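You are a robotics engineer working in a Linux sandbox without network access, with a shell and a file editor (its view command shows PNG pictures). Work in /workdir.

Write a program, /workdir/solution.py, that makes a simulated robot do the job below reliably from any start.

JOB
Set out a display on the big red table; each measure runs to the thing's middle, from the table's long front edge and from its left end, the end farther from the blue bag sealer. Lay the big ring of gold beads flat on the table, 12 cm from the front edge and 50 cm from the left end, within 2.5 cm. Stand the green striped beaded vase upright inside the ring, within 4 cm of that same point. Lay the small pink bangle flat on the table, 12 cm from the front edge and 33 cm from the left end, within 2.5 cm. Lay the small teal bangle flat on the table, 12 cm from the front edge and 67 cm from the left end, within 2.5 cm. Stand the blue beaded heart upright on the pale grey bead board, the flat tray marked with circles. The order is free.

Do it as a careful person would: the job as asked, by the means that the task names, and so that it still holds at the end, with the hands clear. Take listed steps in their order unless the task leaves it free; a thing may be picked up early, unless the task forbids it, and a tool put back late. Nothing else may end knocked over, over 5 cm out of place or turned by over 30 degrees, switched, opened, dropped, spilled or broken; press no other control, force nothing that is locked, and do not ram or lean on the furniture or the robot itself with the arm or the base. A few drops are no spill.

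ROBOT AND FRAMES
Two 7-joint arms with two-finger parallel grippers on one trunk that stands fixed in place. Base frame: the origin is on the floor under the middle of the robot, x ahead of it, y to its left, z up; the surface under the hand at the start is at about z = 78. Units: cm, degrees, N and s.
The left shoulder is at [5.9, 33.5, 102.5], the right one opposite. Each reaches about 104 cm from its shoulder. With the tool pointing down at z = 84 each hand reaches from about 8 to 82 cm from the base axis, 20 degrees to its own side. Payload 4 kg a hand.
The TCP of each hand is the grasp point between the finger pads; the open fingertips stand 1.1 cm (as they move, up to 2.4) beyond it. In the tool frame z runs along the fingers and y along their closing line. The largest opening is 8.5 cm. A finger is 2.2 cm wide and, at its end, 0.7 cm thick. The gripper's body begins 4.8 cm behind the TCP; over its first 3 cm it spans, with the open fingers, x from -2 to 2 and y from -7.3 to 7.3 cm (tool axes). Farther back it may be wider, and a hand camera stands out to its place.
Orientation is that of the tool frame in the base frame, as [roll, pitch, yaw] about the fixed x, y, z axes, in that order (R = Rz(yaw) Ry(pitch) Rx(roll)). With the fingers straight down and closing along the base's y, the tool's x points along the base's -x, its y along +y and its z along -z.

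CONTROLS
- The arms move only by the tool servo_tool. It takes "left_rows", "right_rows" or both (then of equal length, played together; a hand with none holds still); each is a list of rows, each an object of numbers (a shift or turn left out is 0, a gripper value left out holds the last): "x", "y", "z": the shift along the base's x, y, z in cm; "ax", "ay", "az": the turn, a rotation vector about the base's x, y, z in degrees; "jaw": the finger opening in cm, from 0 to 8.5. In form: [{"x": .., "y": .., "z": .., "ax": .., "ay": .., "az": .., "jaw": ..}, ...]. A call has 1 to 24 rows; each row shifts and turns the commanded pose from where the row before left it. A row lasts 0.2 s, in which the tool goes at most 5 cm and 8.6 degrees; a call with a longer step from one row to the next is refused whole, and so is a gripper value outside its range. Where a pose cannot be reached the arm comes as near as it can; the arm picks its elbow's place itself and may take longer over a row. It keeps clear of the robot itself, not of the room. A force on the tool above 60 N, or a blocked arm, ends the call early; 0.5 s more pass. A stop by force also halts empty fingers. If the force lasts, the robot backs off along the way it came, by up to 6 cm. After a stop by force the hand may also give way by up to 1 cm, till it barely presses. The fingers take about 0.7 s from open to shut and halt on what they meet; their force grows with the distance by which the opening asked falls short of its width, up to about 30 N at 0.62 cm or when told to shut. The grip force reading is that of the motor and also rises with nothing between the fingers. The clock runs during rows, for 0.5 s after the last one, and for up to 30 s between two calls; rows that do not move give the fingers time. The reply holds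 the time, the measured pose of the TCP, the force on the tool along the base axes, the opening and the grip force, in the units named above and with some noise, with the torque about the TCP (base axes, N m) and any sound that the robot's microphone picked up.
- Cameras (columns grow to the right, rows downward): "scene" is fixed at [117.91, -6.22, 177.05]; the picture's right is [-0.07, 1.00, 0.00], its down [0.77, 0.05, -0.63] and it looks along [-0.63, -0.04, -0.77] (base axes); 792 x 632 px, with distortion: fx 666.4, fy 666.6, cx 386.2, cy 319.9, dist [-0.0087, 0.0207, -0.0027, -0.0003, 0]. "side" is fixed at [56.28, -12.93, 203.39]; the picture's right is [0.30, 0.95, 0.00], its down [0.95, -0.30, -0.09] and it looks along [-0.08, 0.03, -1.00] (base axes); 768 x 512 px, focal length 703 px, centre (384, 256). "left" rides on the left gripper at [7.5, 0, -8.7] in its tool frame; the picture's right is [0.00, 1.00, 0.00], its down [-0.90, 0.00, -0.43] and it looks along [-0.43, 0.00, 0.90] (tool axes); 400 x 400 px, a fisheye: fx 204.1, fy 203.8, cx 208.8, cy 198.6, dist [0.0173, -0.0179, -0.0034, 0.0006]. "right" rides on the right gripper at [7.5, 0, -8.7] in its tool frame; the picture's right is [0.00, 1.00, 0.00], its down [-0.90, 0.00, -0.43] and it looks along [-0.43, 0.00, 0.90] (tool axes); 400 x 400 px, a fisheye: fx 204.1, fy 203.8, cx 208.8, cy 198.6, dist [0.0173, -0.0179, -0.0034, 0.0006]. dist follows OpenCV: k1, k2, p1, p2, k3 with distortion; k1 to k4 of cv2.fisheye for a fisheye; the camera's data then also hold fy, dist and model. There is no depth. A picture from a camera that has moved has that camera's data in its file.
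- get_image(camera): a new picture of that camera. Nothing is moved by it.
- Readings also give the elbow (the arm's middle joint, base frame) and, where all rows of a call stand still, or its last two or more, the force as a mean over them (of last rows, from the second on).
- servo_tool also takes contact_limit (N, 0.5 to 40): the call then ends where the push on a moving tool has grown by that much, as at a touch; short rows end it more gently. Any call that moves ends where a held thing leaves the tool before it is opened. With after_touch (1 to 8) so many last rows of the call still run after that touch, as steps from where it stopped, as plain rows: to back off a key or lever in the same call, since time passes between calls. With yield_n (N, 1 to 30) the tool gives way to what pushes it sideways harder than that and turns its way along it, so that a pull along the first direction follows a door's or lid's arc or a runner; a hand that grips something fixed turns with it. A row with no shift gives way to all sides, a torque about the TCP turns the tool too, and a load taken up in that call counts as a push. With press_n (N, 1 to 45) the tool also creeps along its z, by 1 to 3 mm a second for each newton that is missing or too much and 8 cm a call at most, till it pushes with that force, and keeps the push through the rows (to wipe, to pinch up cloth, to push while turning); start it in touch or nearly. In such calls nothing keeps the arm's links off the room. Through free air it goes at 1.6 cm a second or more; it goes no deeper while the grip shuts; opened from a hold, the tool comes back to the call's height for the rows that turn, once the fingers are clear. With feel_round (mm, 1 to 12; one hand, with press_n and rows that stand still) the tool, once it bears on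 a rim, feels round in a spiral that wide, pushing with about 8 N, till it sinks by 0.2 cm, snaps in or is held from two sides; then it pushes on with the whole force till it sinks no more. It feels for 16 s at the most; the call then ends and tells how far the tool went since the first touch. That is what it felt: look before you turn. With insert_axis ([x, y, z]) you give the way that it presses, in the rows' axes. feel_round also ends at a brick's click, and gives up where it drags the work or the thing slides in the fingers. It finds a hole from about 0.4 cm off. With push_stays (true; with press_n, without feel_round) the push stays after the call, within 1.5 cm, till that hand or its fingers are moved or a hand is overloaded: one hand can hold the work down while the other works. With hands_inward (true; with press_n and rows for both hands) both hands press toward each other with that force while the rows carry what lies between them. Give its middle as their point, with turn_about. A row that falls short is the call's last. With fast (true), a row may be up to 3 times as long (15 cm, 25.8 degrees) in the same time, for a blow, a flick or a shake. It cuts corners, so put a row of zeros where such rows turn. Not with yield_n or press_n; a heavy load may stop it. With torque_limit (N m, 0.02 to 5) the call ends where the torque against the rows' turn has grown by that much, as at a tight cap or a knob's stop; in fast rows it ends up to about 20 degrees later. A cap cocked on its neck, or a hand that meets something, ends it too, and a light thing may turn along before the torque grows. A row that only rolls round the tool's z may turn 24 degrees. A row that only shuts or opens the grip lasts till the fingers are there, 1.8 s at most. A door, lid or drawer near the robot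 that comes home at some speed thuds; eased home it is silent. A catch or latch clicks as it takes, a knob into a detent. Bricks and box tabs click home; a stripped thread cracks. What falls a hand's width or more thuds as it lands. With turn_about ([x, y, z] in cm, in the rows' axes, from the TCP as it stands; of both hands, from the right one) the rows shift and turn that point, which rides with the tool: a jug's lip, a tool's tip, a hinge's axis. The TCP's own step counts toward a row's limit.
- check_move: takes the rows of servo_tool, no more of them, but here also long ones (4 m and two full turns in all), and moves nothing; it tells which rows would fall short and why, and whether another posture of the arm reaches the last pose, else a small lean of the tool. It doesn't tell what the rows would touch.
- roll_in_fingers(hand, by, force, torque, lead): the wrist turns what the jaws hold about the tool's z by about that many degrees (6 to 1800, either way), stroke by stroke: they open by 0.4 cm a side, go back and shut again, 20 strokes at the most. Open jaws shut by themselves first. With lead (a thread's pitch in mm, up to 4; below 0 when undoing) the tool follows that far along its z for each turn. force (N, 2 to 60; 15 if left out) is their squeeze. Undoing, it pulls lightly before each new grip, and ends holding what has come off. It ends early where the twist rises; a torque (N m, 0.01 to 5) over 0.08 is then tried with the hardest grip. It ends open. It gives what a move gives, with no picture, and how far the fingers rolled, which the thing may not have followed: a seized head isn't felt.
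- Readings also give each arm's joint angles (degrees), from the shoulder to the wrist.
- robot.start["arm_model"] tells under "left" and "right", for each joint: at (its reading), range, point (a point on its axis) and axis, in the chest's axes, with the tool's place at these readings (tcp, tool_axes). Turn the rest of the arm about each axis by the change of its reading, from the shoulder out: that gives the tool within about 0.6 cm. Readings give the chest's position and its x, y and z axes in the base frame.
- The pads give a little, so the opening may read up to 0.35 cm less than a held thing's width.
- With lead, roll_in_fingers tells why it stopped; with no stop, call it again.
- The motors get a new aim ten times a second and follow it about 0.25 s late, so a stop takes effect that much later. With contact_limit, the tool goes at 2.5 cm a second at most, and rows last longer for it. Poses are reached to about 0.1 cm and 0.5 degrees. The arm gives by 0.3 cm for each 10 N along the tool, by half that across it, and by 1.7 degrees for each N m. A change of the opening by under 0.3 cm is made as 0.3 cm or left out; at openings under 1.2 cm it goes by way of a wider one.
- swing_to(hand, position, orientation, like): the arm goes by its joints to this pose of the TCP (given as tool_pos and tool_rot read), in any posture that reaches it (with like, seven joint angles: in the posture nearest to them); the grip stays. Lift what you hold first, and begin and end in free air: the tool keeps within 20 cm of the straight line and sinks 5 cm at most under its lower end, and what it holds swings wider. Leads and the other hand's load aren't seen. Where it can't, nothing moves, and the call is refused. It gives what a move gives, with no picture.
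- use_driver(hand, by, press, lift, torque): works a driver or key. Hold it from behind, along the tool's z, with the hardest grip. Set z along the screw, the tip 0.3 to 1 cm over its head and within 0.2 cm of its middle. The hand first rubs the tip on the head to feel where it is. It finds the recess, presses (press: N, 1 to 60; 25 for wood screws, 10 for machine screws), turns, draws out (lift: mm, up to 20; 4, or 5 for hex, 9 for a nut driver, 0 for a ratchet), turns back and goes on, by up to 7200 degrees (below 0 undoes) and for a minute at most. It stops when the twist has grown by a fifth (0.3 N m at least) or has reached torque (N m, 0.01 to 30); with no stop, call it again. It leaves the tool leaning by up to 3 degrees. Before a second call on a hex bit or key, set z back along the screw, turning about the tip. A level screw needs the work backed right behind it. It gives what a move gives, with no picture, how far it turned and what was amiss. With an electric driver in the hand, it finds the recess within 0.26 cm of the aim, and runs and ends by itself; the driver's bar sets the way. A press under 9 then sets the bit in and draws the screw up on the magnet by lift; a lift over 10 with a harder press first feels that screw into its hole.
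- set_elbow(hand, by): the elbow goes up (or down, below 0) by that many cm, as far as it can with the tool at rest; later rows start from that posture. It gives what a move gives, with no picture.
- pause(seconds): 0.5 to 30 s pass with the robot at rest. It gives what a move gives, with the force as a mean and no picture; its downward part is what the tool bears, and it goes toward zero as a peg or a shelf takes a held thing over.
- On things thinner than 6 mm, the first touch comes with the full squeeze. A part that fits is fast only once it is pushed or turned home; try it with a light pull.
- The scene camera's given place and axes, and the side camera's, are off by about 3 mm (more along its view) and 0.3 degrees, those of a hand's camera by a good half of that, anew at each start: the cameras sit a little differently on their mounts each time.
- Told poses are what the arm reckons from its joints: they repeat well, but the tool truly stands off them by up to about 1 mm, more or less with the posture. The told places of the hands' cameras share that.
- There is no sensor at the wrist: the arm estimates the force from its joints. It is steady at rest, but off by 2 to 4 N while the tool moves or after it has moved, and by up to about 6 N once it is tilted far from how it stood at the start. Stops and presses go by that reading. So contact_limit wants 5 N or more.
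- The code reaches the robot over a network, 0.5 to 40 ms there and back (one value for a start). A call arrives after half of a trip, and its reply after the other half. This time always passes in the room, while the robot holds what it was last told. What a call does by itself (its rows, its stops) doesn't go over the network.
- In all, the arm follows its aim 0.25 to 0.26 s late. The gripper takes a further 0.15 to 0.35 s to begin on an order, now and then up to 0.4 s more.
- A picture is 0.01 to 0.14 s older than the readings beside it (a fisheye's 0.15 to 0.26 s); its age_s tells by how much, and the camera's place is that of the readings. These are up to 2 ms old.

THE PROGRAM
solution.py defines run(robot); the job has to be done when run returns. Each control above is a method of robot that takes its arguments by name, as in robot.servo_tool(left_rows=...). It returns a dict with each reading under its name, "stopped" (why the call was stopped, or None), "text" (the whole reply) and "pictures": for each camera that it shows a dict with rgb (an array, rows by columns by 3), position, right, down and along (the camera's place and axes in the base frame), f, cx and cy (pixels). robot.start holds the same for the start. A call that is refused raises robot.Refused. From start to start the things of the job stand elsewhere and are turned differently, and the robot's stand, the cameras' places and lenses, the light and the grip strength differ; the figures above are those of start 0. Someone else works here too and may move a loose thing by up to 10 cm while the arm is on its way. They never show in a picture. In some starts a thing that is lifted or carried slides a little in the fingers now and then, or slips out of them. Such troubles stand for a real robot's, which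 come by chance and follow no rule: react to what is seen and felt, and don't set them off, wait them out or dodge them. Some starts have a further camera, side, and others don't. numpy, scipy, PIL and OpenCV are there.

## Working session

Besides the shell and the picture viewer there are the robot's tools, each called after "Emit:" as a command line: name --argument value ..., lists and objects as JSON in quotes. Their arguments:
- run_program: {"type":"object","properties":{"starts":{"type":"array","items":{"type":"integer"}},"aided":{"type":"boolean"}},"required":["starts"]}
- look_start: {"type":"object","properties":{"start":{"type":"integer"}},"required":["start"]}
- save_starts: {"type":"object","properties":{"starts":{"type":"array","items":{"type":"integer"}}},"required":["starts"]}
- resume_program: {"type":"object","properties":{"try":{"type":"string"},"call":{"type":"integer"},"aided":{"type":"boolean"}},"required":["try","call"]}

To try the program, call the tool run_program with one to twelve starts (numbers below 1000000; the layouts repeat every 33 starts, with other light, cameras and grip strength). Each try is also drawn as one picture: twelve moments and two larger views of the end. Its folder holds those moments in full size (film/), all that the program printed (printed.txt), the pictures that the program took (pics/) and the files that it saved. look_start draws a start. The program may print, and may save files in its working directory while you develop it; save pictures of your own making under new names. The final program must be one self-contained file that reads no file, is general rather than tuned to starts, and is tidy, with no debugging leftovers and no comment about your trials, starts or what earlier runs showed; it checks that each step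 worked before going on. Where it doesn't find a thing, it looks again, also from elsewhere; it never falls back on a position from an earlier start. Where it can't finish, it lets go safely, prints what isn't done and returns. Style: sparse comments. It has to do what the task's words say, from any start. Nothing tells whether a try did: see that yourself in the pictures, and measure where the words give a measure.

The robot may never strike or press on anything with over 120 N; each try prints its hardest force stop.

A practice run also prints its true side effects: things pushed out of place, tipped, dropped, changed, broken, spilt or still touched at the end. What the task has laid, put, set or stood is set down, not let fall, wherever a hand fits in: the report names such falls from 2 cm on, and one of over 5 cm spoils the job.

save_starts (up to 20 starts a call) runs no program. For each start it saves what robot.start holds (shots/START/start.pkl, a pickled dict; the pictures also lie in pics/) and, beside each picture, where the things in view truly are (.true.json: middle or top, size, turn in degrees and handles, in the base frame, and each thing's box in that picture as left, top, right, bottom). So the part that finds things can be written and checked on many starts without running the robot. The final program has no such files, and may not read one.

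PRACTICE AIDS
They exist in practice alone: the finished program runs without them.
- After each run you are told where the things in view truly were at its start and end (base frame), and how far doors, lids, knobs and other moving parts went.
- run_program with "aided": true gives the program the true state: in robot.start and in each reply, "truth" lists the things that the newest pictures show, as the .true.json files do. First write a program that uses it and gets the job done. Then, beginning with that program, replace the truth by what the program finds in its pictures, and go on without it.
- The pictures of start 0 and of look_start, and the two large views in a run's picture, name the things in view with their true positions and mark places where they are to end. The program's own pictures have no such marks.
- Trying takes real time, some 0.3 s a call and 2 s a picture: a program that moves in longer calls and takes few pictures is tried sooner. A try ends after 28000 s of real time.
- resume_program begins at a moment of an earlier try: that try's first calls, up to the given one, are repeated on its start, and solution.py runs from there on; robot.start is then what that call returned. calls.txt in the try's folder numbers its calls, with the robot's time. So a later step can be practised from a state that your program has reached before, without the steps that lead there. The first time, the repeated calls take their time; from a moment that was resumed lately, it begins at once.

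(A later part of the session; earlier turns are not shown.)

```bash
cd /workdir && ls && wc -l src/*.py && ls runs | tail -30
```

```text
aided_explore.py
build.sh
chk.py
common.py
events.py
exp
exp.sh
fitshape.py
kin.py
pics
runs
shots
solution.py
src
src_old
src_v2
start0
summ.py
t1.py
t10.py
t11.py
t12.py
t13.py
t14.py
t15.py
t16.py
t17.py
t18.py
t19.py
t2.py
t20.py
t21.py
t22.py
t23.py
t24.py
t25.py
t26.py
t27.py
t28.py
t29.py
t3.py
t30.py
t31.py
t32.py
t4.py
t5.py
t6.py
t7.py
t8.py
t9.py
tv.py
v
  163 src/a_head.py
  306 src/b_vision.py
  183 src/c_arm.py
  504 src/d_job.py
   47 src/z_dev.py
 1203 total
013_start57
013_start58
013_start59
013_start60
013_start61
013_start62
014_start54
014_start61
014_start63
014_start64
014_start65
014_start66
014_start67
014_start68
014_start69
014_start70
014_start71
014_start72
015_start53
015_start69
015_start71
015_start72
015_start73
015_start74
015_start75
015_start76
015_start77
015_start78
015_start79
015_start80
```

```bash
cd /workdir && cat src/a_head.py src/c_arm.py
```

```text
"""Sets out the bead display: ring, bangles, heart and vase, each looked at before and after it is moved.

Lengths are in cm and angles in degrees. A hand's pose is (x, y, z, heading, tilt): the tool leans
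from straight down by tilt towards heading, with its camera on the upper side.
"""
import contextlib
import copy
import itertools
import warnings
from collections import Counter, namedtuple

import cv2
import numpy as np
from scipy import ndimage
from scipy.spatial import Delaunay, cKDTree
from scipy.spatial.transform import Rotation

TABLE_Z = 78.0
FROM_FRONT = 12.0
FROM_LEFT = {'ring': 50.0, 'pink': 33.0, 'teal': 67.0}
TASKS = {'ring': 'lay the gold ring', 'pink': 'lay the pink bangle', 'teal': 'lay the teal bangle',
         'heart': 'stand the heart on the board', 'vase': 'stand the vase in the ring'}
SUPPORTS = {'heart': 'board', 'vase': 'ring'}
THINGS = ('vase', 'heart', 'board', 'ring', 'pink', 'teal')

SHOULDER = np.array([5.9, 33.5, 102.5])
UPPER_ARM, FOREARM, HAND = 42.1, 31.4, 31.0
CEILING = 121.0
OPEN = 8.5
SIDEWAYS = 55  # how far inward a level hand points from its arm
FAST, STEADY, SLOW = 4.5, 2.2, 0.8  # cm a row
UP = np.array([0.0, 0.0, 1.0])
WHITE_BALANCE = np.array([0.885, 1.0, 1.085], np.float32)

Place = namedtuple('Place', 'at axes')


class Trouble(Exception):
    """A step did not work; the job looks again and tries anew."""


class Slip(Trouble):
    """The load has slid out of its grip, wholly or in part."""


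def turn(axis, degrees):
    return Rotation.from_euler(axis, degrees, degrees=True).as_matrix()


def direction(heading):
    return np.array([np.cos(np.radians(heading)), np.sin(np.radians(heading)), 0.0])


def heading_of(vector):
    return np.degrees(np.arctan2(vector[1], vector[0]))


def wrap(angle):
    return (angle + 180) % 360 - 180


def gap(a, b):
    return np.hypot(a[0] - b[0], a[1] - b[1])


def ramp(values, low, high):
    return np.clip((values - low) / (high - low), 0, 1)


def ellipse(rx, ry, z, count=24):
    a = np.linspace(0, 2 * np.pi, count, endpoint=False)
    return np.c_[rx * np.cos(a), ry * np.sin(a), np.full(count, z)]


def box(xs, ys, zs):
    return np.array(list(itertools.product(xs, ys, zs)), float)


def placed(points, place):
    return points @ place.axes.T + place.at


def within(place, frame):
    return Place((place.at - frame.at) @ frame.axes, frame.axes.T @ place.axes)


def upright(place):
    return place.axes[2, 2] > 0.9


def lean(held):
    """The tool's tilt at which a thing, given in the tool's frame, is upright."""
    return np.degrees(np.arctan2(held.axes[0, 2], -held.axes[2, 2]))


def tool_axes(pose):
    """The tool's axes as columns, for one pose or for rows of poses."""
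    h, t = np.radians(pose[..., 3]), np.radians(pose[..., 4])
    x = np.stack([np.cos(t) * np.cos(h), np.cos(t) * np.sin(h), np.sin(t)], -1)
    z = np.stack([np.sin(t) * np.cos(h), np.sin(t) * np.sin(h), -np.cos(t)], -1)
    return np.stack([x, np.cross(z, x), z], -1)


def tool_place(pose):
    return Place(pose[:3], tool_axes(pose))


def shifted(pose, shift):
    return pose + np.r_[shift, 0, 0]


def fingertip(opening):
    """How far the fingertips stand beyond the TCP; they swing on 5.7 cm links."""
    return np.sqrt(5.7 ** 2 - (opening / 2 - 0.6) ** 2) - 3.3


def ball_ring(radius, z, size, count):
    return np.c_[ellipse(radius, radius, z, count), np.full(count, size)]


def placed_balls(balls, place):
    return np.c_[placed(balls[:, :3], place), balls[:, 3]]


def surface(balls, margin=0.0):
    """Points on each of the balls, which are rows of (x, y, z, radius)."""
    return balls[:, None, :3] + (balls[:, None, 3:] + margin) * BALL[::3]


BALL = np.vstack([ellipse(np.cos(e), np.cos(e), np.sin(e), 25) for e in np.radians(np.arange(-82.5, 90, 15))])
BOARD_HALF = np.array([12.0, 7.5])
BOARD_FLOOR, BOARD_RIM = 0.5, 1.2
BOARD_OUTLINE = np.vstack([box(np.linspace(-1, 1, 49), (-1, 1), (1,)), box((-1, 1), np.linspace(-1, 1, 31), (1,))])
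BOARD_OUTLINE *= (*BOARD_HALF, BOARD_RIM)

Hoop = namedtuple('Hoop', 'radius bead colour faintest')
HOOPS = {'ring': Hoop(6.0, 2.0, 'gold', 0.35), 'pink': Hoop(3.4, 1.2, 'pink', 0.06), 'teal': Hoop(3.4, 1.2, 'teal', 0.06)}

HEART = [BALL * (3.46, 2.68, 3.33) + (side * 2.5, 0, 7.68) for side in (-1, 1)]
HEART.append(np.vstack([ellipse(1.43, 0.69, 0.0), ellipse(5.63, 2.73, 5.7)]))
VASE = [np.vstack([ellipse(r, r, z) for r, z in profile]) for profile in (
    [(5.0, 3.5), (5.8, 6.0), (6.2, 12.0), (5.7, 18.0), (5.2, 20.3), (4.2, 22.4)],
    [(4.2, 27.2), (6.05, 29.2), (5.7, 30.0)])]

STANDING = Place(np.zeros(3), np.eye(3))
FALLEN_HEART = Place(0.7 * UP, turn('x', 81))

# parts: convex pieces in the thing's colour; middle: its height; weave: the widest break in that colour
Solid = namedtuple('Solid', 'parts colour middle weave')
SOLIDS = {'heart': Solid(HEART, 'blue', 6.5, 1.0), 'vase': Solid(VASE, 'green', 15.0, 4.6)}

HEART_BALLS = np.array([(-2.5, 0, 7.6, 3.4), (2.5, 0, 7.6, 3.4), (0, 0, 4.4, 3.1), (0, 0, 1.6, 1.6)])
VASE_BALLS = np.vstack([ball_ring(2.1, 1.5, 1.5, 6), ball_ring(5.3, 29.2, 1.5, 12),
                        [(0, 0, 7.5, 6.3), (0, 0, 12, 6.8), (0, 0, 17, 6.3), (0, 0, 24, 3.8)]])

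# balls: its bulk; width: where it is gripped; play: by how much a sound grip's opening may change;
# jaw: the opening that clears it; lift: how high it is carried; stride: how far between checks of the grip
Body = namedtuple('Body', 'balls width play jaw lift stride')
BODIES = {name: Body(ball_ring(hoop.radius, hoop.bead / 2, hoop.bead / 2, 16), hoop.bead, 0.5, hoop.bead + 2.2, 3.0, 30)
          for name, hoop in HOOPS.items()}
BODIES.update(heart=Body(HEART_BALLS, 5.3, 0.2, OPEN, 2.5, 4), vase=Body(VASE_BALLS, 7.0, 1.0, OPEN, 3.5, 30))


def hand_balls(opening):
    half, tip = opening / 2, fingertip(opening)
    balls = [(0, 0, -9.5, 4.0), (0, 0, -14, 4.3), (0, 0, -19, 4.5), (0, 0, -25, 5.0), (0, 0, -31, 5.5),
             (7.5, 0, -10.5, 2.6), (5.0, 0, -13, 3.0)]
    for side in (-1, 1):
        balls += [(0, side * (half + 0.2), tip - 0.6, 0.6), (0, side * (half + 0.5), tip - 2.4, 1.2),
                  (0, side * (half + 1.3), tip - 4.6, 1.8), (0, side * (half / 2 + 3.2), -6.8, 2.2)]
    return np.array(balls)


def finger_parts(opening):
    half, tip = opening / 2, fingertip(opening)
    parts = [box((-2.0, 2.4), (y, y + 3.0), (-8.5, -5.5)) for y in np.arange(-7.5, 7.5, 3.0)]
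    for side in (-1, 1):
        knuckle = box((-1.4, 1.4), side * np.array([half - 0.1, half + 2.6]), (tip - 4.4,))
        parts.append(box((-1.15, 1.15), side * np.array([half - 0.1, half + 0.9]), (tip - 4.4, tip + 0.05)))
        parts.append(np.vstack([knuckle, box((-0.8, 0.8), (side * (half + 1.0),), (tip - 1.6,))]))
        parts.append(np.vstack([knuckle, box((-2.0, 2.0), side * np.array([0.8, 5.0]), (-7.5,))]))
    return parts


class Load(namedtuple('Load', 'name grip held opening view')):
    """A thing in the hand: the pose that took it, its place in the tool's frame, and the opening and picture then."""

    def place(self, pose):
        tool = tool_place(pose)
        return Place(placed(self.held.at, tool), np.eye(3) if self.name in HOOPS else tool.axes @ self.held.axes)


class Arm:
    """One arm with its gripper and camera."""

    def __init__(self, robot, side, readings):
        self.robot, self.side, self.readings = robot, side, readings
        self.outward = 1 if side == 'left' else -1
        self.shoulder = SHOULDER * (1, self.outward, 1)
        self.lookout = np.array([46.0, 30.0 * self.outward, 119.0, 0.0, 10.0])
        self.posture = None
        self.load = None

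    def opening(self):
        return min(float(self.readings[f'{self.side}_opening']), OPEN)

    def tool(self):
        return Place(np.array(self.readings[f'{self.side}_tool_pos']), turn('xyz', self.readings[f'{self.side}_tool_rot']))

    def pose(self):
        at, axes = self.tool()
        heading = self.bearing(at) + wrap(heading_of(axes[:, 1]) + 90 - self.bearing(at))
        return np.r_[at, heading, np.degrees(np.arctan2(axes[2, 0], -axes[2, 2]))]

    def bearing(self, point):
        return heading_of(point[:2] - self.shoulder[:2])

    def holds(self, name):
        return 0.7 * BODIES[name].width < self.opening() < min(1.6 * BODIES[name].width, OPEN - 0.2)

    def distance(self, pose):
        return np.linalg.norm((self.pose() - pose)[:3])

    def fingers(self):
        return [placed(part, self.tool()) for part in finger_parts(self.opening())]

    def look(self):
        return View(self.robot.get_image(camera=self.side)['pictures'][self.side]).without(self.fingers())

    def spread(self, poses, balls):
        """For rows of poses, with the elbow up: the balls of hand and arm, the wrist's reach and its bend."""
        axes = tool_axes(poses)
        wrist = poses[:, :3] - HAND * axes[..., 2]
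        reach = np.linalg.norm(wrist - self.shoulder, axis=1, keepdims=True)
        along = (wrist - self.shoulder) / reach
        above = UP - along * along[:, 2:]
        run = (UPPER_ARM ** 2 - FOREARM ** 2 + reach ** 2) / (2 * reach)
        rise = np.sqrt(np.maximum(UPPER_ARM ** 2 - run ** 2, 0)) / np.linalg.norm(above, axis=1, keepdims=True)
        elbow = self.shoulder + along * run + above * rise
        bend = np.degrees(np.arccos(np.clip(((wrist - elbow) * axes[..., 2]).sum(1) / FOREARM, -1, 1)))
        limbs = [wrist + (elbow - wrist) * share for share in (0.25, 0.5, 0.75, 1.0)]
        limbs += [elbow + (self.shoulder - elbow) * share for share in (0.25, 0.5)]
        centres = np.concatenate([poses[:, None, :3] + balls[:, :3] @ axes.transpose(0, 2, 1), np.stack(limbs, 1)], 1)
        return centres, np.r_[balls[:, 3], np.full(len(limbs), 6.0)], reach[:, 0], bend

    def rows(self, poses):
        at, axes = self.tool()
        axes = np.concatenate([axes[None], tool_axes(poses)])
        turns = np.degrees(Rotation.from_matrix(axes[1:] @ axes[:-1].transpose(0, 2, 1)).as_rotvec())
        steps = np.c_[np.diff(np.vstack([at, poses[:, :3]]), axis=0), turns]
        return [dict(zip(('x', 'y', 'z', 'ax', 'ay', 'az'), step)) for step in steps.tolist()]

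    def play(self, rows, **limits):
        self.readings.update(self.robot.servo_tool(**{f'{self.side}_rows': rows}, **limits))
        return self.readings['stopped']

    def reaches(self, poses):
        return 'fall short' not in self.robot.check_move(**{f'{self.side}_rows': self.rows(np.array(poses))})['text']

    def move(self, target, speed, feel=False):
        """Goes straight to a pose, easing in and out. With feel it ends at a touch and tells whether it did."""
        start = self.pose()
        length = max(np.linalg.norm((target - start)[:3]), 0.6 * np.linalg.norm((target - start)[3:]))
        count = int(1.5 * length / speed) + 2
        if count > 22:
            return self.move((start + target) / 2, speed, feel) or self.move(target, speed, feel)
        share = np.linspace(0, 1, count + 1)[1:, None]
        rows = self.rows(start + (target - start) * share ** 2 * (3 - 2 * share)) + [{}, {}]
        stopped = self.play(rows, **({'contact_limit': 6.0} if feel else {}))
        load = self.load
        if load and (abs(self.opening() - load.opening) > BODIES[load.name].play or 'left the tool' in (stopped or '')):
            raise Slip(f'the {load.name} slipped')
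        if stopped and not feel:
            raise Trouble(f'the {self.side} arm was {stopped}')
        if not stopped and self.distance(target) > 1.5:
            raise Trouble(f'the {self.side} arm fell short')
        return bool(stopped)

    def settle(self, target):
        if self.distance(target) > 0.12 or np.abs(self.pose() - target)[3:].max() > 1.0:
            self.move(target, SLOW, feel=True)

    def jaw(self, opening):
        if opening == 0 or abs(opening - self.opening()) > 0.2:
            self.play([{'jaw': float(opening)}, {}])

    def swing(self, pose, posture):
        """Changes by the joints to the posture for grips from above ('down') or from the side ('level')."""
        shoulder_turn = -self.outward * self.bearing(pose[:3] - HAND * tool_axes(pose)[:, 2])
        like = [float(shoulder_turn)] + {'down': [10, 0, 70, 0, 90, 0], 'level': [30, 0, 110, 88, -90, -12]}[posture]
        with warnings.catch_warnings():
            warnings.simplefilter('ignore')
            angles = Rotation.from_matrix(tool_axes(pose)).as_euler('xyz', degrees=True).tolist()
        self.readings.update(self.robot.swing_to(hand=self.side, position=pose[:3].tolist(), orientation=angles, like=like))
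        if self.readings['stopped']:
            raise Trouble(f"the {self.side} arm was {self.readings['stopped']}")
        self.posture = posture


class Space:
    """The points that an arm and its load keep clear of."""

    def __init__(self, points):
        self.tree = cKDTree(np.vstack([np.zeros((1, 3))] + [p.reshape(-1, 3) for p in points]))

    def rate(self, arm, poses, balls):
        """For rows of poses: how strained and crowded each is, and its least clearance (-inf out of reach)."""
        centres, radii, reach, bend = arm.spread(poses, balls)
        clearance = np.minimum(self.tree.query(centres, distance_upper_bound=12.0)[0], 12.0) - radii
        wanted = np.minimum(2.0 + radii, 5.0)
        cost = (np.maximum(wanted - clearance, 0) ** 2).sum(1) + np.maximum(reach - 67, 0) + np.maximum(34 - reach, 0)
        return cost, np.where((reach > 26.5) & (reach < 71) & (bend < 110), clearance.min(1), -np.inf)

    def cost(self, arm, poses, balls):
        cost, clearance = self.rate(arm, poses, balls)
        return np.where(clearance > 0, cost, np.inf)

    def routes(self, arm, target, balls, climb, allowed):
        """Clear ways to the target, best first: straight, raised at a price of climb for each cm, or by a detour."""
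        start = arm.pose()
        least = np.clip(self.rate(arm, np.array([start, target]), balls)[1].min() - 0.3, -3.0, 0.5)
        sideways = direction(heading_of(target - start) + 90)
        handy = arm.shoulder + 48 * direction(arm.bearing((start + target) / 2))
        options = [(0, [start, target])]
        for rise in (0, 1.2, 3, 7, 12, 20, 40):
            top = max(start[2], target[2], min(max(start[2], target[2]) + rise, CEILING))
            a, b = (shifted(end, (top - end[2]) * UP) for end in (start, target))
            detours = [[shifted(a + (b - a) * share, aside * sideways)]
                       for share in (0.25, 0.5, 0.75) for aside in (-22, -14, -8, -4, 4, 8, 14, 22)]
            detours += [[], [np.r_[handy[:2], end[2:]] for end in (a, b)]]
            options += [(rise, [start, a, *vias, b, target]) for vias in detours if all(map(allowed, vias))]
        legs = [np.linalg.norm(np.diff(way, axis=0)[:, :3], axis=1) for _, way in options]
        prices = [leg.sum() + climb * rise + len(leg) for (rise, _), leg in zip(options, legs)]
        found = []
        for i in np.argsort(prices):
            if len(found) >= 4 and prices[i] > min(cost for cost, _ in found):
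                break
            way = options[i][1]
            poses = np.vstack([np.linspace(a, b, int(leg / 2) + 4) for a, b, leg in zip(way, way[1:], legs[i])])
            cost, clearance = self.rate(arm, poses, balls)
            if clearance.min() > least:
                found.append((prices[i] + 0.3 * cost.mean() * (legs[i].sum() + 5), i))
        return [[b for a, b in zip(options[i][1], options[i][1][1:]) if np.abs(b - a).max() > 0.01]
                for _, i in sorted(found)[:4]]
```

```bash
cd /workdir && cat src/d_job.py
```

```text
class Table:
    """What is known of the table and the things on it."""

    def __init__(self):
        self.corner = None
        self.where = {}
        self.unsure = set()
        self.views = []
        self.clutter = np.zeros((0, 3))

    def point(self, from_front, from_left):
        return placed(np.array([from_front, -from_left, 0.0]), self.corner)

    def inset(self, point):
        """How far a point lies inside the table's front edge and left end."""
        depth, across, _ = (point[:3] - self.corner.at) @ self.corner.axes
        return min(depth, -across)

    def board_inset(self, point):
        board = self.where.get('board')
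        return -np.inf if board is None else (BOARD_HALF - np.abs((point[:3] - board.at) @ board.axes)[:2]).min()

    def ground(self, point):
        """The point of the table or of the board that lies under a point."""
        return np.r_[point[:2], TABLE_Z + (BOARD_FLOOR if self.board_inset(point) > 0 else 0.0)]

    def balls(self, names):
        return [placed_balls(BODIES[name].balls, self.where[name]) for name in names if name in self.where]

    def shapes(self, names, margin):
        return [part for balls in self.balls(names) for part in surface(balls, margin)]

    def rim(self):
        return [placed(BOARD_OUTLINE, self.where['board'])] if 'board' in self.where else []

    def find(self, view, name):
        near = self.where.get(name)
        view = view.without([placed(np.vstack([ellipse(3.8, 3.8, 0), *solid.parts]), self.where[other])
                             for other, solid in SOLIDS.items() if other != name and other in self.where])
        if name == 'board':
            return find_board(view, near)
        if name in HOOPS:
            return find_hoop(view, HOOPS[name], self.ground, near)
        return find_solid(view, SOLIDS[name], self.ground, near)

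    def measure(self, view, name):
        """Takes a thing's place from a close view, and tells whether it was seen."""
        place = self.find(view, name)
        if place is not None:
            self.where[name] = place
            self.unsure.discard(name)
        return place is not None

    def glance(self, views, names):
        """Checks known places against distant views; a thing that is new, moved or unseen becomes unsure."""
        for name in names:
            old = self.where.get(name)
            nearest = sorted(views, key=lambda view: 0 if old is None else gap(view.at, old.at))
            new = next(filter(None, (self.find(view, name) for view in nearest)), None)
            if new is None:
                self.unsure.add(name)
            elif old is None or upright(new) != upright(old) or gap(new.at, old.at) > (1.0 if name in HOOPS else 2.5):
                self.where[name] = new
                self.unsure.add(name)

    def map_clutter(self):
        discs = [placed(ellipse(hoop.radius + hoop.bead, hoop.radius + hoop.bead, hoop.bead / 2), self.where[name])
                 for name, hoop in HOOPS.items() if name in self.where]
        board = [(points[:, None] + ellipse(0.7, 0.7, 0, 8)).reshape(-1, 3) for points in self.rim()]
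        points = find_clutter(self.views, self.shapes(SOLIDS, 1.5), discs, board)
        for balls in self.balls(BODIES):
            points = points[(np.linalg.norm(points[:, None] - balls[:, :3], axis=2) - balls[:, 3]).min(1) > 2.5]
        self.clutter = points[np.array([self.board_inset(point) < -1 for point in points], bool)]

    def space(self, ignore=None, more=()):
        return Space([self.clutter, *self.rim(), *self.shapes(set(BODIES) - {ignore}, 0.0), *more])

    def done(self, name):
        place = self.where.get(name)
        if place is None or self.corner is None or not upright(place):
            return False
        if name == 'heart':
            return self.board_inset(place.at) > 3
        if name == 'vase':
            return self.done('ring') and gap(place.at, self.where['ring'].at) < 2.2
        return gap(place.at, self.point(FROM_FRONT, FROM_LEFT[name])) < 1.3

    def goals(self, name):
        """The points where a thing may be set for good now, the best first."""
        if name in HOOPS:
            return [self.point(FROM_FRONT, FROM_LEFT[name])]
        if name == 'vase':
            return [self.where['ring'].at] if self.done('ring') else []
        if 'board' not in self.where or any(n not in self.where or self.board_inset(self.where[n].at) > -3 for n in HOOPS):
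            return []
        return list(placed(box((0, -3, 3), (0, -1.5, 1.5), (BOARD_FLOOR,)), self.where['board']))

    def spare_spots(self, name):
        """Points near a thing where it would be in the way of nothing, the nearest first."""
        goals = [self.goals(hoop)[0] for hoop in HOOPS if not self.done(hoop)]
        spots = [self.point(depth, along) for depth in (11, 15, 19, 23) for along in range(10, 111, 4)]
        spots = [spot for spot in spots if all(gap(spot, goal) > 16 for goal in goals)]
        return sorted(spots, key=lambda spot: gap(spot, self.where[name].at))

    def any_spots(self, name):
        return self.goals(name) + self.spare_spots(name)


def fingertips_at(point, heading, tilt, width):
    """The pose in which the fingertips, closed to a width, end just above a point of the ground."""
    pose = np.r_[point + (0.2 + 1.1 * abs(np.sin(np.radians(tilt)))) * UP, heading, tilt]
    return shifted(pose, -fingertip(width) * tool_axes(pose)[:, 2])


def grips(arm, name, place, ground):
    """Poses in which the arm could take a thing, and how awkward each is."""
    bearing, poses = arm.bearing(place.at), []
    usual = bearing - SIDEWAYS * arm.outward * (name == 'vase')
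    if name in HOOPS:
        for side, heading, tilt in itertools.product((-90, 90), usual + np.arange(-60, 61, 12), range(0, 41, 4)):
            bead = place.at + HOOPS[name].radius * direction(heading + side) + min(tilt / 36, 0.7) * direction(heading)
            poses.append(fingertips_at(ground(bead), heading, tilt, HOOPS[name].bead))
    elif name == 'heart' and upright(place):
        for end, tilt in itertools.product((0, 180), range(0, 41, 2)):
            pose = np.r_[place.at + 7.0 * UP, usual + wrap(heading_of(place.axes[:, 0]) + end - usual), tilt]
            poses.append(shifted(pose, -0.9 * tool_axes(pose)[:, 2]))
    elif name == 'heart':  # fallen, it fits between the fingers only at its point
        heading = usual + wrap(heading_of(place.axes[:, 2]) - usual)
        for tilt in range(-24, 33, 4):
            poses.append(fingertips_at(ground(placed((1.5 + tilt / 50) * UP, place)), heading, tilt, 6.5))
    else:
        poses = [np.r_[place.at + 25.7 * UP, usual - arm.outward * swivel, 90] for swivel in (0, -10, 10, 20)]
    poses = np.array([pose for pose in poses if abs(pose[3] - usual) < 165]).reshape(-1, 5)
    return poses, 0.3 * np.minimum(np.abs(poses[:, 4]), 45) + ((poses[:, 3] - usual) / 25) ** 2


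def settings(arm, name, grip, held, spots):
    """Poses that set a held thing on one of the spots, and how awkward each is."""
    tilt, middle, extra = lean(held), held.at, 0.0
    usual, swivels = (SIDEWAYS, (0, -10, 10, 20)) if name == 'vase' else (0, range(-72, 73, 12))
    if name == 'heart' and tilt > 50:  # a fallen heart is tipped up only once it lies straight ahead of the arm
        swivels, extra = (0,), max(tilt - 62, 0)
        if tilt > 70 or abs(grip[3] - arm.bearing(grip)) > 25:
            solid = SOLIDS[name]
            tilt, middle, extra = grip[4], placed(solid.middle * UP, held), 40.0
            spots = [spot + placed(solid.middle * UP, FALLEN_HEART)[2] * UP for spot in spots if gap(spot, arm.shoulder) < 58]
    options = list(itertools.product(spots, swivels))
    poses = np.array([np.r_[spot, arm.bearing(spot) - arm.outward * (usual + swivel), tilt] for spot, swivel in options])
    poses = poses.reshape(-1, 5)
    poses[:, :3] -= tool_axes(poses) @ middle
    return poses, np.array([extra + gap(spot, spots[0]) + (swivel / 25) ** 2 for spot, swivel in options])


def way_out(name, pose):
    """The shift from a grip to where the fingers are clear of the thing."""
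    return 7 * UP if pose[4] < 50 else -(13 if name == 'vase' else 7) * direction(pose[3])


def viewpoints(target, headings, tilts, distances):
    """Poses whose camera sees the target clear of the fingers, in the order given."""
    options = np.array([np.r_[target, heading, tilt, distance]
                        for heading, distance, tilt in itertools.product(headings, distances, tilts)])
    axes = tool_axes(options)
    options[:, :3] -= axes[..., 2] * options[:, 5:] + 5 * axes[..., 0]
    return options[options[:, 2] <= CEILING, :5]


class Job:
    def __init__(self, robot):
        self.robot = robot
        self.troubles = (Trouble, robot.Refused)
        readings = dict(robot.start)
        self.arms = [Arm(robot, side, readings) for side in ('left', 'right')]
        self.table = Table()
        self.tries = Counter()
        self.searches = Counter()
        self.failed_grips = {name: [] for name in TASKS}
        self.set_aside = set()

    def other(self, arm):
        return self.arms[arm is self.arms[0]]

    def follow(self, arm, target):
        """Takes the hand and its load to a pose by a way that is clear and in reach; a load is kept low."""
        other, load, balls = self.other(arm), arm.load, hand_balls(arm.opening())
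        centres, radii, _, _ = other.spread(other.pose()[None], hand_balls(other.opening()))
        space = self.table.space(load and load.name, [surface(np.c_[centres[0], radii], 1.0)])
        if load is None:
            routes = space.routes(arm, target, balls, 0.0, lambda pose: pose[0] > 30)
        else:
            balls = np.vstack([balls, placed_balls(BODIES[load.name].balls, load.held)])
            routes = space.routes(arm, target, balls, 25.0, lambda pose: self.table.inset(load.place(pose).at) > 8)
        route = next((route for route in routes if not route or arm.reaches(route)), None)
        if route is None:
            raise Trouble(f'the {arm.side} arm finds no clear way')
        for end in route:
            strides = 1 if load is None else int(arm.distance(end) / BODIES[load.name].stride) + 1
            for pose in np.linspace(arm.pose(), end, strides + 1)[1:]:
                arm.move(pose, FAST if load is None else STEADY)

    def change_posture(self, arm, posture):
        """Swings the empty hand high above the table, where it is farthest from the vase."""
        vase = self.table.where.get('vase')
        spots = [np.array([44.0, arm.outward * y, CEILING]) for y in (12, 32, 52)]
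        for spot in sorted(spots, key=lambda at: 0 if vase is None else -min(gap(at, vase.at), 26))[:2]:
            poses = {'down': np.r_[spot, arm.bearing(spot), 8],
                     'level': np.r_[spot, arm.bearing(spot) - SIDEWAYS * arm.outward, 90]}
            self.follow(arm, poses[arm.posture])
            with contextlib.suppress(self.robot.Refused):
                return arm.swing(poses[posture], posture)
        raise Trouble(f'the {arm.side} arm cannot change its posture')

    def travel(self, arm, target):
        """Takes an empty hand to a pose, with the other one out of the way."""
        if target is not arm.lookout:
            self.travel(self.other(arm), self.other(arm).lookout)
        if arm.posture is None:
            arm.move(shifted(arm.pose(), (arm.lookout - arm.pose())[2] * UP), FAST)
            arm.swing(arm.lookout, 'down')
        posture = 'level' if target[4] > 75 else 'down'
        if posture != arm.posture:
            self.change_posture(arm, posture)
        if np.abs(arm.pose() - target).max() > 1.0:
            self.follow(arm, target)

    def look(self, arm):
        self.table.views.append(arm.look())
        return self.table.views[-1]

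    def survey(self):
        """Looks over the whole table from both lookouts and with the fixed cameras."""
        table = self.table
        for arm in sorted(self.arms, key=lambda arm: arm.pose()[2]):
            self.travel(arm, arm.lookout)
            arm.jaw(OPEN)
        table.views = []
        table.glance([self.look(arm) for arm in self.arms], THINGS)
        table.corner = table.corner or find_corner(table.views)
        self.search(THINGS)
        for camera in ('scene', 'side'):
            if camera in self.robot.start['pictures']:
                table.views.append(View(self.robot.get_image(camera=camera)['pictures'][camera]))
        table.map_clutter()

    def search(self, names):
        """Looks from further places for things that aren't found, and for the table's corner."""
        table = self.table
        names = [name for name in names if name not in table.where and self.searches[name] < 4]
        self.searches.update(names)
        stations = ((-20, 56, 28), (28, 46, 10), (-35, 46, 10), (10, 58, 28))
        for (swivel, distance, tilt), arm in itertools.product(stations, self.arms[::-1]):
            names = [name for name in names if name not in table.where]
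            if not names and table.corner is not None:
                return
            at = arm.shoulder + distance * direction(swivel * arm.outward)
            self.travel(arm, np.r_[at[:2], CEILING - 1, swivel * arm.outward, tilt])
            table.glance([self.look(arm)], names)
            table.corner = table.corner or find_corner([view for view in table.views if view.fisheye])
        if 'board' in table.where and self.look_closely('board', (0, -30, 30)):
            table.glance(table.views[-1:], [name for name in names if name not in table.where])

    def look_closely(self, name, swivels):
        """Takes the handier camera close to a thing, from a side that one of the swivels gives."""
        place, vase = self.table.where[name], self.table.where.get('vase')
        target, tilts, distances = placed(3 * UP, place), (5, 15, 28, 40), (20, 27, 34)
        if name == 'vase':
            target, distances = placed(30 * UP, place), (11, 14)
        elif name == 'ring' and vase is not None and gap(vase.at, place.at) < 6:
            tilts = (50, 40)
        space, options = self.table.space(), []
        for arm in self.arms:
            poses = viewpoints(target, arm.bearing(target) + np.array(swivels), tilts, distances)
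            costs = space.cost(arm, poses, hand_balls(OPEN)) + np.arange(len(poses)) + gap(arm.shoulder, target)
            costs += 5 * (gap(arm.pose(), arm.lookout) < 1)
            options += [(cost, arm, pose) for cost, pose in zip(costs, poses) if cost < np.inf]
        if options:
            _, arm, pose = min(options, key=lambda option: option[0])
            self.travel(arm, pose)
        return bool(options) and self.table.measure(self.look(arm), name)

    def inspect(self, name):
        """Measures a thing from close by, and searches for it if it isn't where it was."""
        for _ in range(2):
            self.search([name])
            if name not in self.table.where:
                break
            if self.look_closely(name, (0, -30, 30)) or self.look_closely(name, (-50, 50)):
                return
            del self.table.where[name]
        raise Trouble(f'the {name} is not to be seen')

    def best_setting(self, space, arm, name, grip, held, spots):
        poses, costs = settings(arm, name, grip, held, spots)
        if not len(poses):
            return np.inf, None
        hand = hand_balls(BODIES[name].jaw)
        load = placed_balls(BODIES[name].balls * (1, 1, 1, 0 if name == 'vase' else 1), held)
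        costs += space.cost(arm, poses, np.vstack([hand, load]))
        costs += space.cost(arm, np.array([shifted(pose, way_out(name, pose)) for pose in poses]), hand)
        return costs.min(), poses[costs.argmin()] if costs.min() < np.inf else None

    def plan(self, name, spots):
        """The arm and grip that best take a thing to one of the spots, or None."""
        place, space = self.table.where[name], self.table.space(name)
        hand, best = hand_balls(BODIES[name].jaw), (np.inf, None)
        for arm in self.arms:
            poses, costs = grips(arm, name, place, self.table.ground)
            if not len(poses):
                continue
            costs += space.cost(arm, poses, hand)
            costs += space.cost(arm, np.array([shifted(pose, way_out(name, pose)) for pose in poses]), hand)
            for failed_arm, failed in self.failed_grips[name]:
                costs += 8 * (failed_arm is arm) * (np.abs(poses - failed) < (2, 2, 2, 8, 3)).all(1)
            for i in np.argsort(costs):
                if costs[i] >= best[0]:
                    break
                held = within(place, tool_place(poses[i]))
                cost = costs[i] + self.best_setting(space, arm, name, poses[i], held, spots)[0]
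                if cost < best[0]:
                    best = cost, (arm, poses[i])
        return best[1]

    def aim(self, arm, name, pose, limit):
        """Looks at the thing once more and gives the grip that follows its small shift."""
        old = self.table.where[name]
        if not self.table.measure(arm.look(), name):
            raise Trouble(f'the {name} has gone from under the hand')
        new = self.table.where[name]
        swivel = (heading_of(new.axes[:, 0]) - heading_of(old.axes[:, 0]) + 90) % 180 - 90
        if gap(new.at, old.at) > limit or abs(swivel) > 15 or upright(new) != upright(old):
            raise Trouble(f'the {name} has moved')
        shift = (new.at - old.at) * (1, 1, 0)
        if name == 'vase':  # seen from the side, its distance is less sure than it was from above
            shift = tool_axes(pose)[:, 1] * (shift @ tool_axes(pose)[:, 1])
            self.table.where[name] = Place(old.at + shift, old.axes)
        return np.r_[old.at + shift + turn('z', swivel) @ (pose[:3] - old.at), pose[3] + swivel, pose[4]]

    def take(self, arm, name, pose):
        """Closes the hand on a thing, looking at it on the way in, and lifts it."""
        body, out = BODIES[name], way_out(name, pose)
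        if name == 'vase':
            self.travel(arm, shifted(pose, out + 12 * UP))
            self.aim(arm, name, pose, 4.0)
            if arm.move(shifted(pose, out), STEADY, feel=True):
                raise Trouble('the hand met something on its way to the vase')
        else:
            self.travel(arm, shifted(pose, out))
            arm.jaw(body.jaw)
        for before, after, limit in ((1.0, 0.5, 2.5), (0.5, 0.0, 1.2)):
            pose = self.aim(arm, name, pose, limit)
            arm.settle(shifted(pose, out * before))
            if arm.move(shifted(pose, out * after), SLOW, feel=True) and arm.distance(pose) > 0.5:
                raise Trouble(f'the hand met something on its way to the {name}')
        arm.settle(pose)
        if name == 'heart':
            self.aim(arm, name, pose, 0.9)
        arm.jaw(0)
        if not arm.holds(name):
            raise Trouble(f'the fingers missed the {name}')
        view = arm.look()
        if name in HOOPS:
            self.table.measure(view, name)
        at, axes = within(self.table.where[name], arm.tool())
        arm.load = Load(name, arm.pose(), Place(at * (1, name in HOOPS, 1), axes), arm.opening(), view)
        self.table.unsure.add(name)
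        arm.move(shifted(arm.pose(), body.lift * UP), SLOW)

    def watch(self, arm):
        """Checks how a held heart or vase sits in the fingers, and whether the place that it goes to has moved."""
        load, view = arm.load, arm.look()
        self.table.where[load.name] = load.place(arm.pose())
        if load.name == 'vase':
            then, now = (fit_held(view, SOLIDS['vase'], tool_place(pose), load.held)
                         for view, pose in ((load.view, load.grip), (view, arm.pose())))
            spin = now.axes @ then.axes.T
            held = Place(now.at + spin @ (load.held.at - then.at), spin @ load.held.axes)
            print('watch', held.at - load.held.at, lean(held) - lean(load.held))
            arm.load = load._replace(held=held)
        self.table.glance([view, self.other(arm).look().without(arm.fingers())], [SUPPORTS[load.name]])

    def hover(self, arm, spots_for):
        """Carries the load to just above the best of its spots, and gives the pose that sets it there."""
        name, grip, held = arm.load[:3]
        pose = self.best_setting(self.table.space(name), arm, name, grip, held, spots_for(name))[1]
        if pose is None:
            raise Trouble(f'there is no room to set the {name} down')
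        self.follow(arm, shifted(pose, BODIES[name].lift * UP))
        return pose

    def put(self, arm, spots_for):
        """Carries the load to one of its spots, sets it down and draws the hand back."""
        name, pose = arm.load.name, self.hover(arm, spots_for)
        if name in SOLIDS:
            self.watch(arm)
            pose = self.hover(arm, spots_for)
        above = shifted(pose, BODIES[name].lift * UP)
        arm.settle(above)
        touched = arm.move(shifted(pose, (0.0 if name in HOOPS else -0.5) * UP), SLOW, feel=True)
        if touched and arm.pose()[2] > pose[2] + (2.0 if name == 'heart' else 1.2):
            arm.move(above, SLOW)
            raise Trouble(f'the {name} met something before it was down')
        self.table.where[name] = arm.load.place(pose)
        self.release(arm, name)

    def release(self, arm, name):
        arm.load = None
        if name in SOLIDS:
            arm.jaw(min(arm.opening() + 0.7, OPEN))
        arm.jaw(BODIES[name].jaw)
        arm.move(shifted(arm.pose(), way_out(name, arm.pose())), STEADY)

    def lower(self, arm, load):
        """Stands a load that sits badly in the fingers on the nearest clear ground."""
        foot, tree = self.table.ground(load.place(arm.pose()).at), self.table.space(load.name).tree
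        shifts = sorted(box(range(-6, 7, 2), range(-6, 7, 2), (0,)), key=np.linalg.norm)
        shift = next((shift for shift in shifts if tree.query(foot + shift)[0] > 3.5), shifts[0])
        if shift.any():
            with contextlib.suppress(*self.troubles):
                arm.move(shifted(arm.pose(), 2 * UP), SLOW)
                arm.move(shifted(arm.pose(), shift), SLOW)
        arm.move(shifted(arm.pose(), (load.grip[2] - 1.5 - arm.pose()[2]) * UP), SLOW, feel=True)

    def let_go(self, arm, name, origin, slipped):
        """After a step that failed: puts back what is firmly held, lowers what is not, and backs the hand away."""
        self.table.unsure.add(name)
        if arm.load and not slipped:
            try:
                return self.put(arm, lambda _: [origin] + self.table.spare_spots(name))
            except self.troubles as trouble:
                print(trouble)
        load, arm.load = arm.load, None
        if load and arm.holds(name):
            self.lower(arm, load)
        if load:
            self.table.where[name] = load.place(arm.pose())
        if load or arm.pose()[2] < origin[2] + (27 if name == 'vase' else 13):
            self.release(arm, name)

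    def shift(self, name, spots_for):
        """Moves a thing to one of its spots. Tells whether there was a way to try it."""
        self.table.map_clutter()
        plan = self.plan(name, spots_for(name))
        if plan is None:
            return False
        arm, pose = plan
        self.tries[name] += 1
        origin = self.table.ground(self.table.where[name].at)
        try:
            self.take(arm, name, pose)
            self.put(arm, spots_for)
        except self.troubles as trouble:
            print(trouble)
            self.failed_grips[name].append(plan)
            self.let_go(arm, name, origin, isinstance(trouble, Slip))
        else:
            self.inspect(name)
        return True

    def step(self):
        """Moves the next thing that needs it. Tells whether there was anything to try."""
        table = self.table

        def to_do():
            return [name for name in TASKS if name in table.where and not table.done(name) and self.tries[name] < 8]

        if 'vase' in table.unsure and 'vase' in table.where:
            self.inspect('vase')
        names = to_do()
        for name in names:
            if SUPPORTS.get(name) in table.unsure & set(table.where):
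                self.inspect(SUPPORTS[name])
            if table.goals(name) or not upright(table.where[name]):
                self.inspect(name)
                if table.done(name) or self.shift(name, table.goals if upright(table.where[name]) else table.any_spots):
                    return True
        for name in reversed(names):
            if name not in self.set_aside:
                self.set_aside.add(name)
                self.inspect(name)
                if self.shift(name, table.spare_spots):
                    return True
        for name in [name for name in THINGS if name in table.unsure and name in table.where]:
            self.inspect(name)
        return not set(to_do()) <= set(names)

    def run(self):
        for _ in range(24):
            try:
                self.survey()
                if self.table.corner is None or not self.step():
                    break
            except self.troubles as trouble:
                print(trouble)
        for arm in self.arms:
            try:
                self.travel(arm, arm.lookout)
            except self.troubles as trouble:
                print(trouble)
        left = [task for name, task in TASKS.items() if not self.table.done(name)]
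        print('Not done: ' + '; '.join(left) if left else 'The display is set out.')


def run(robot):
    Job(robot).run()
```

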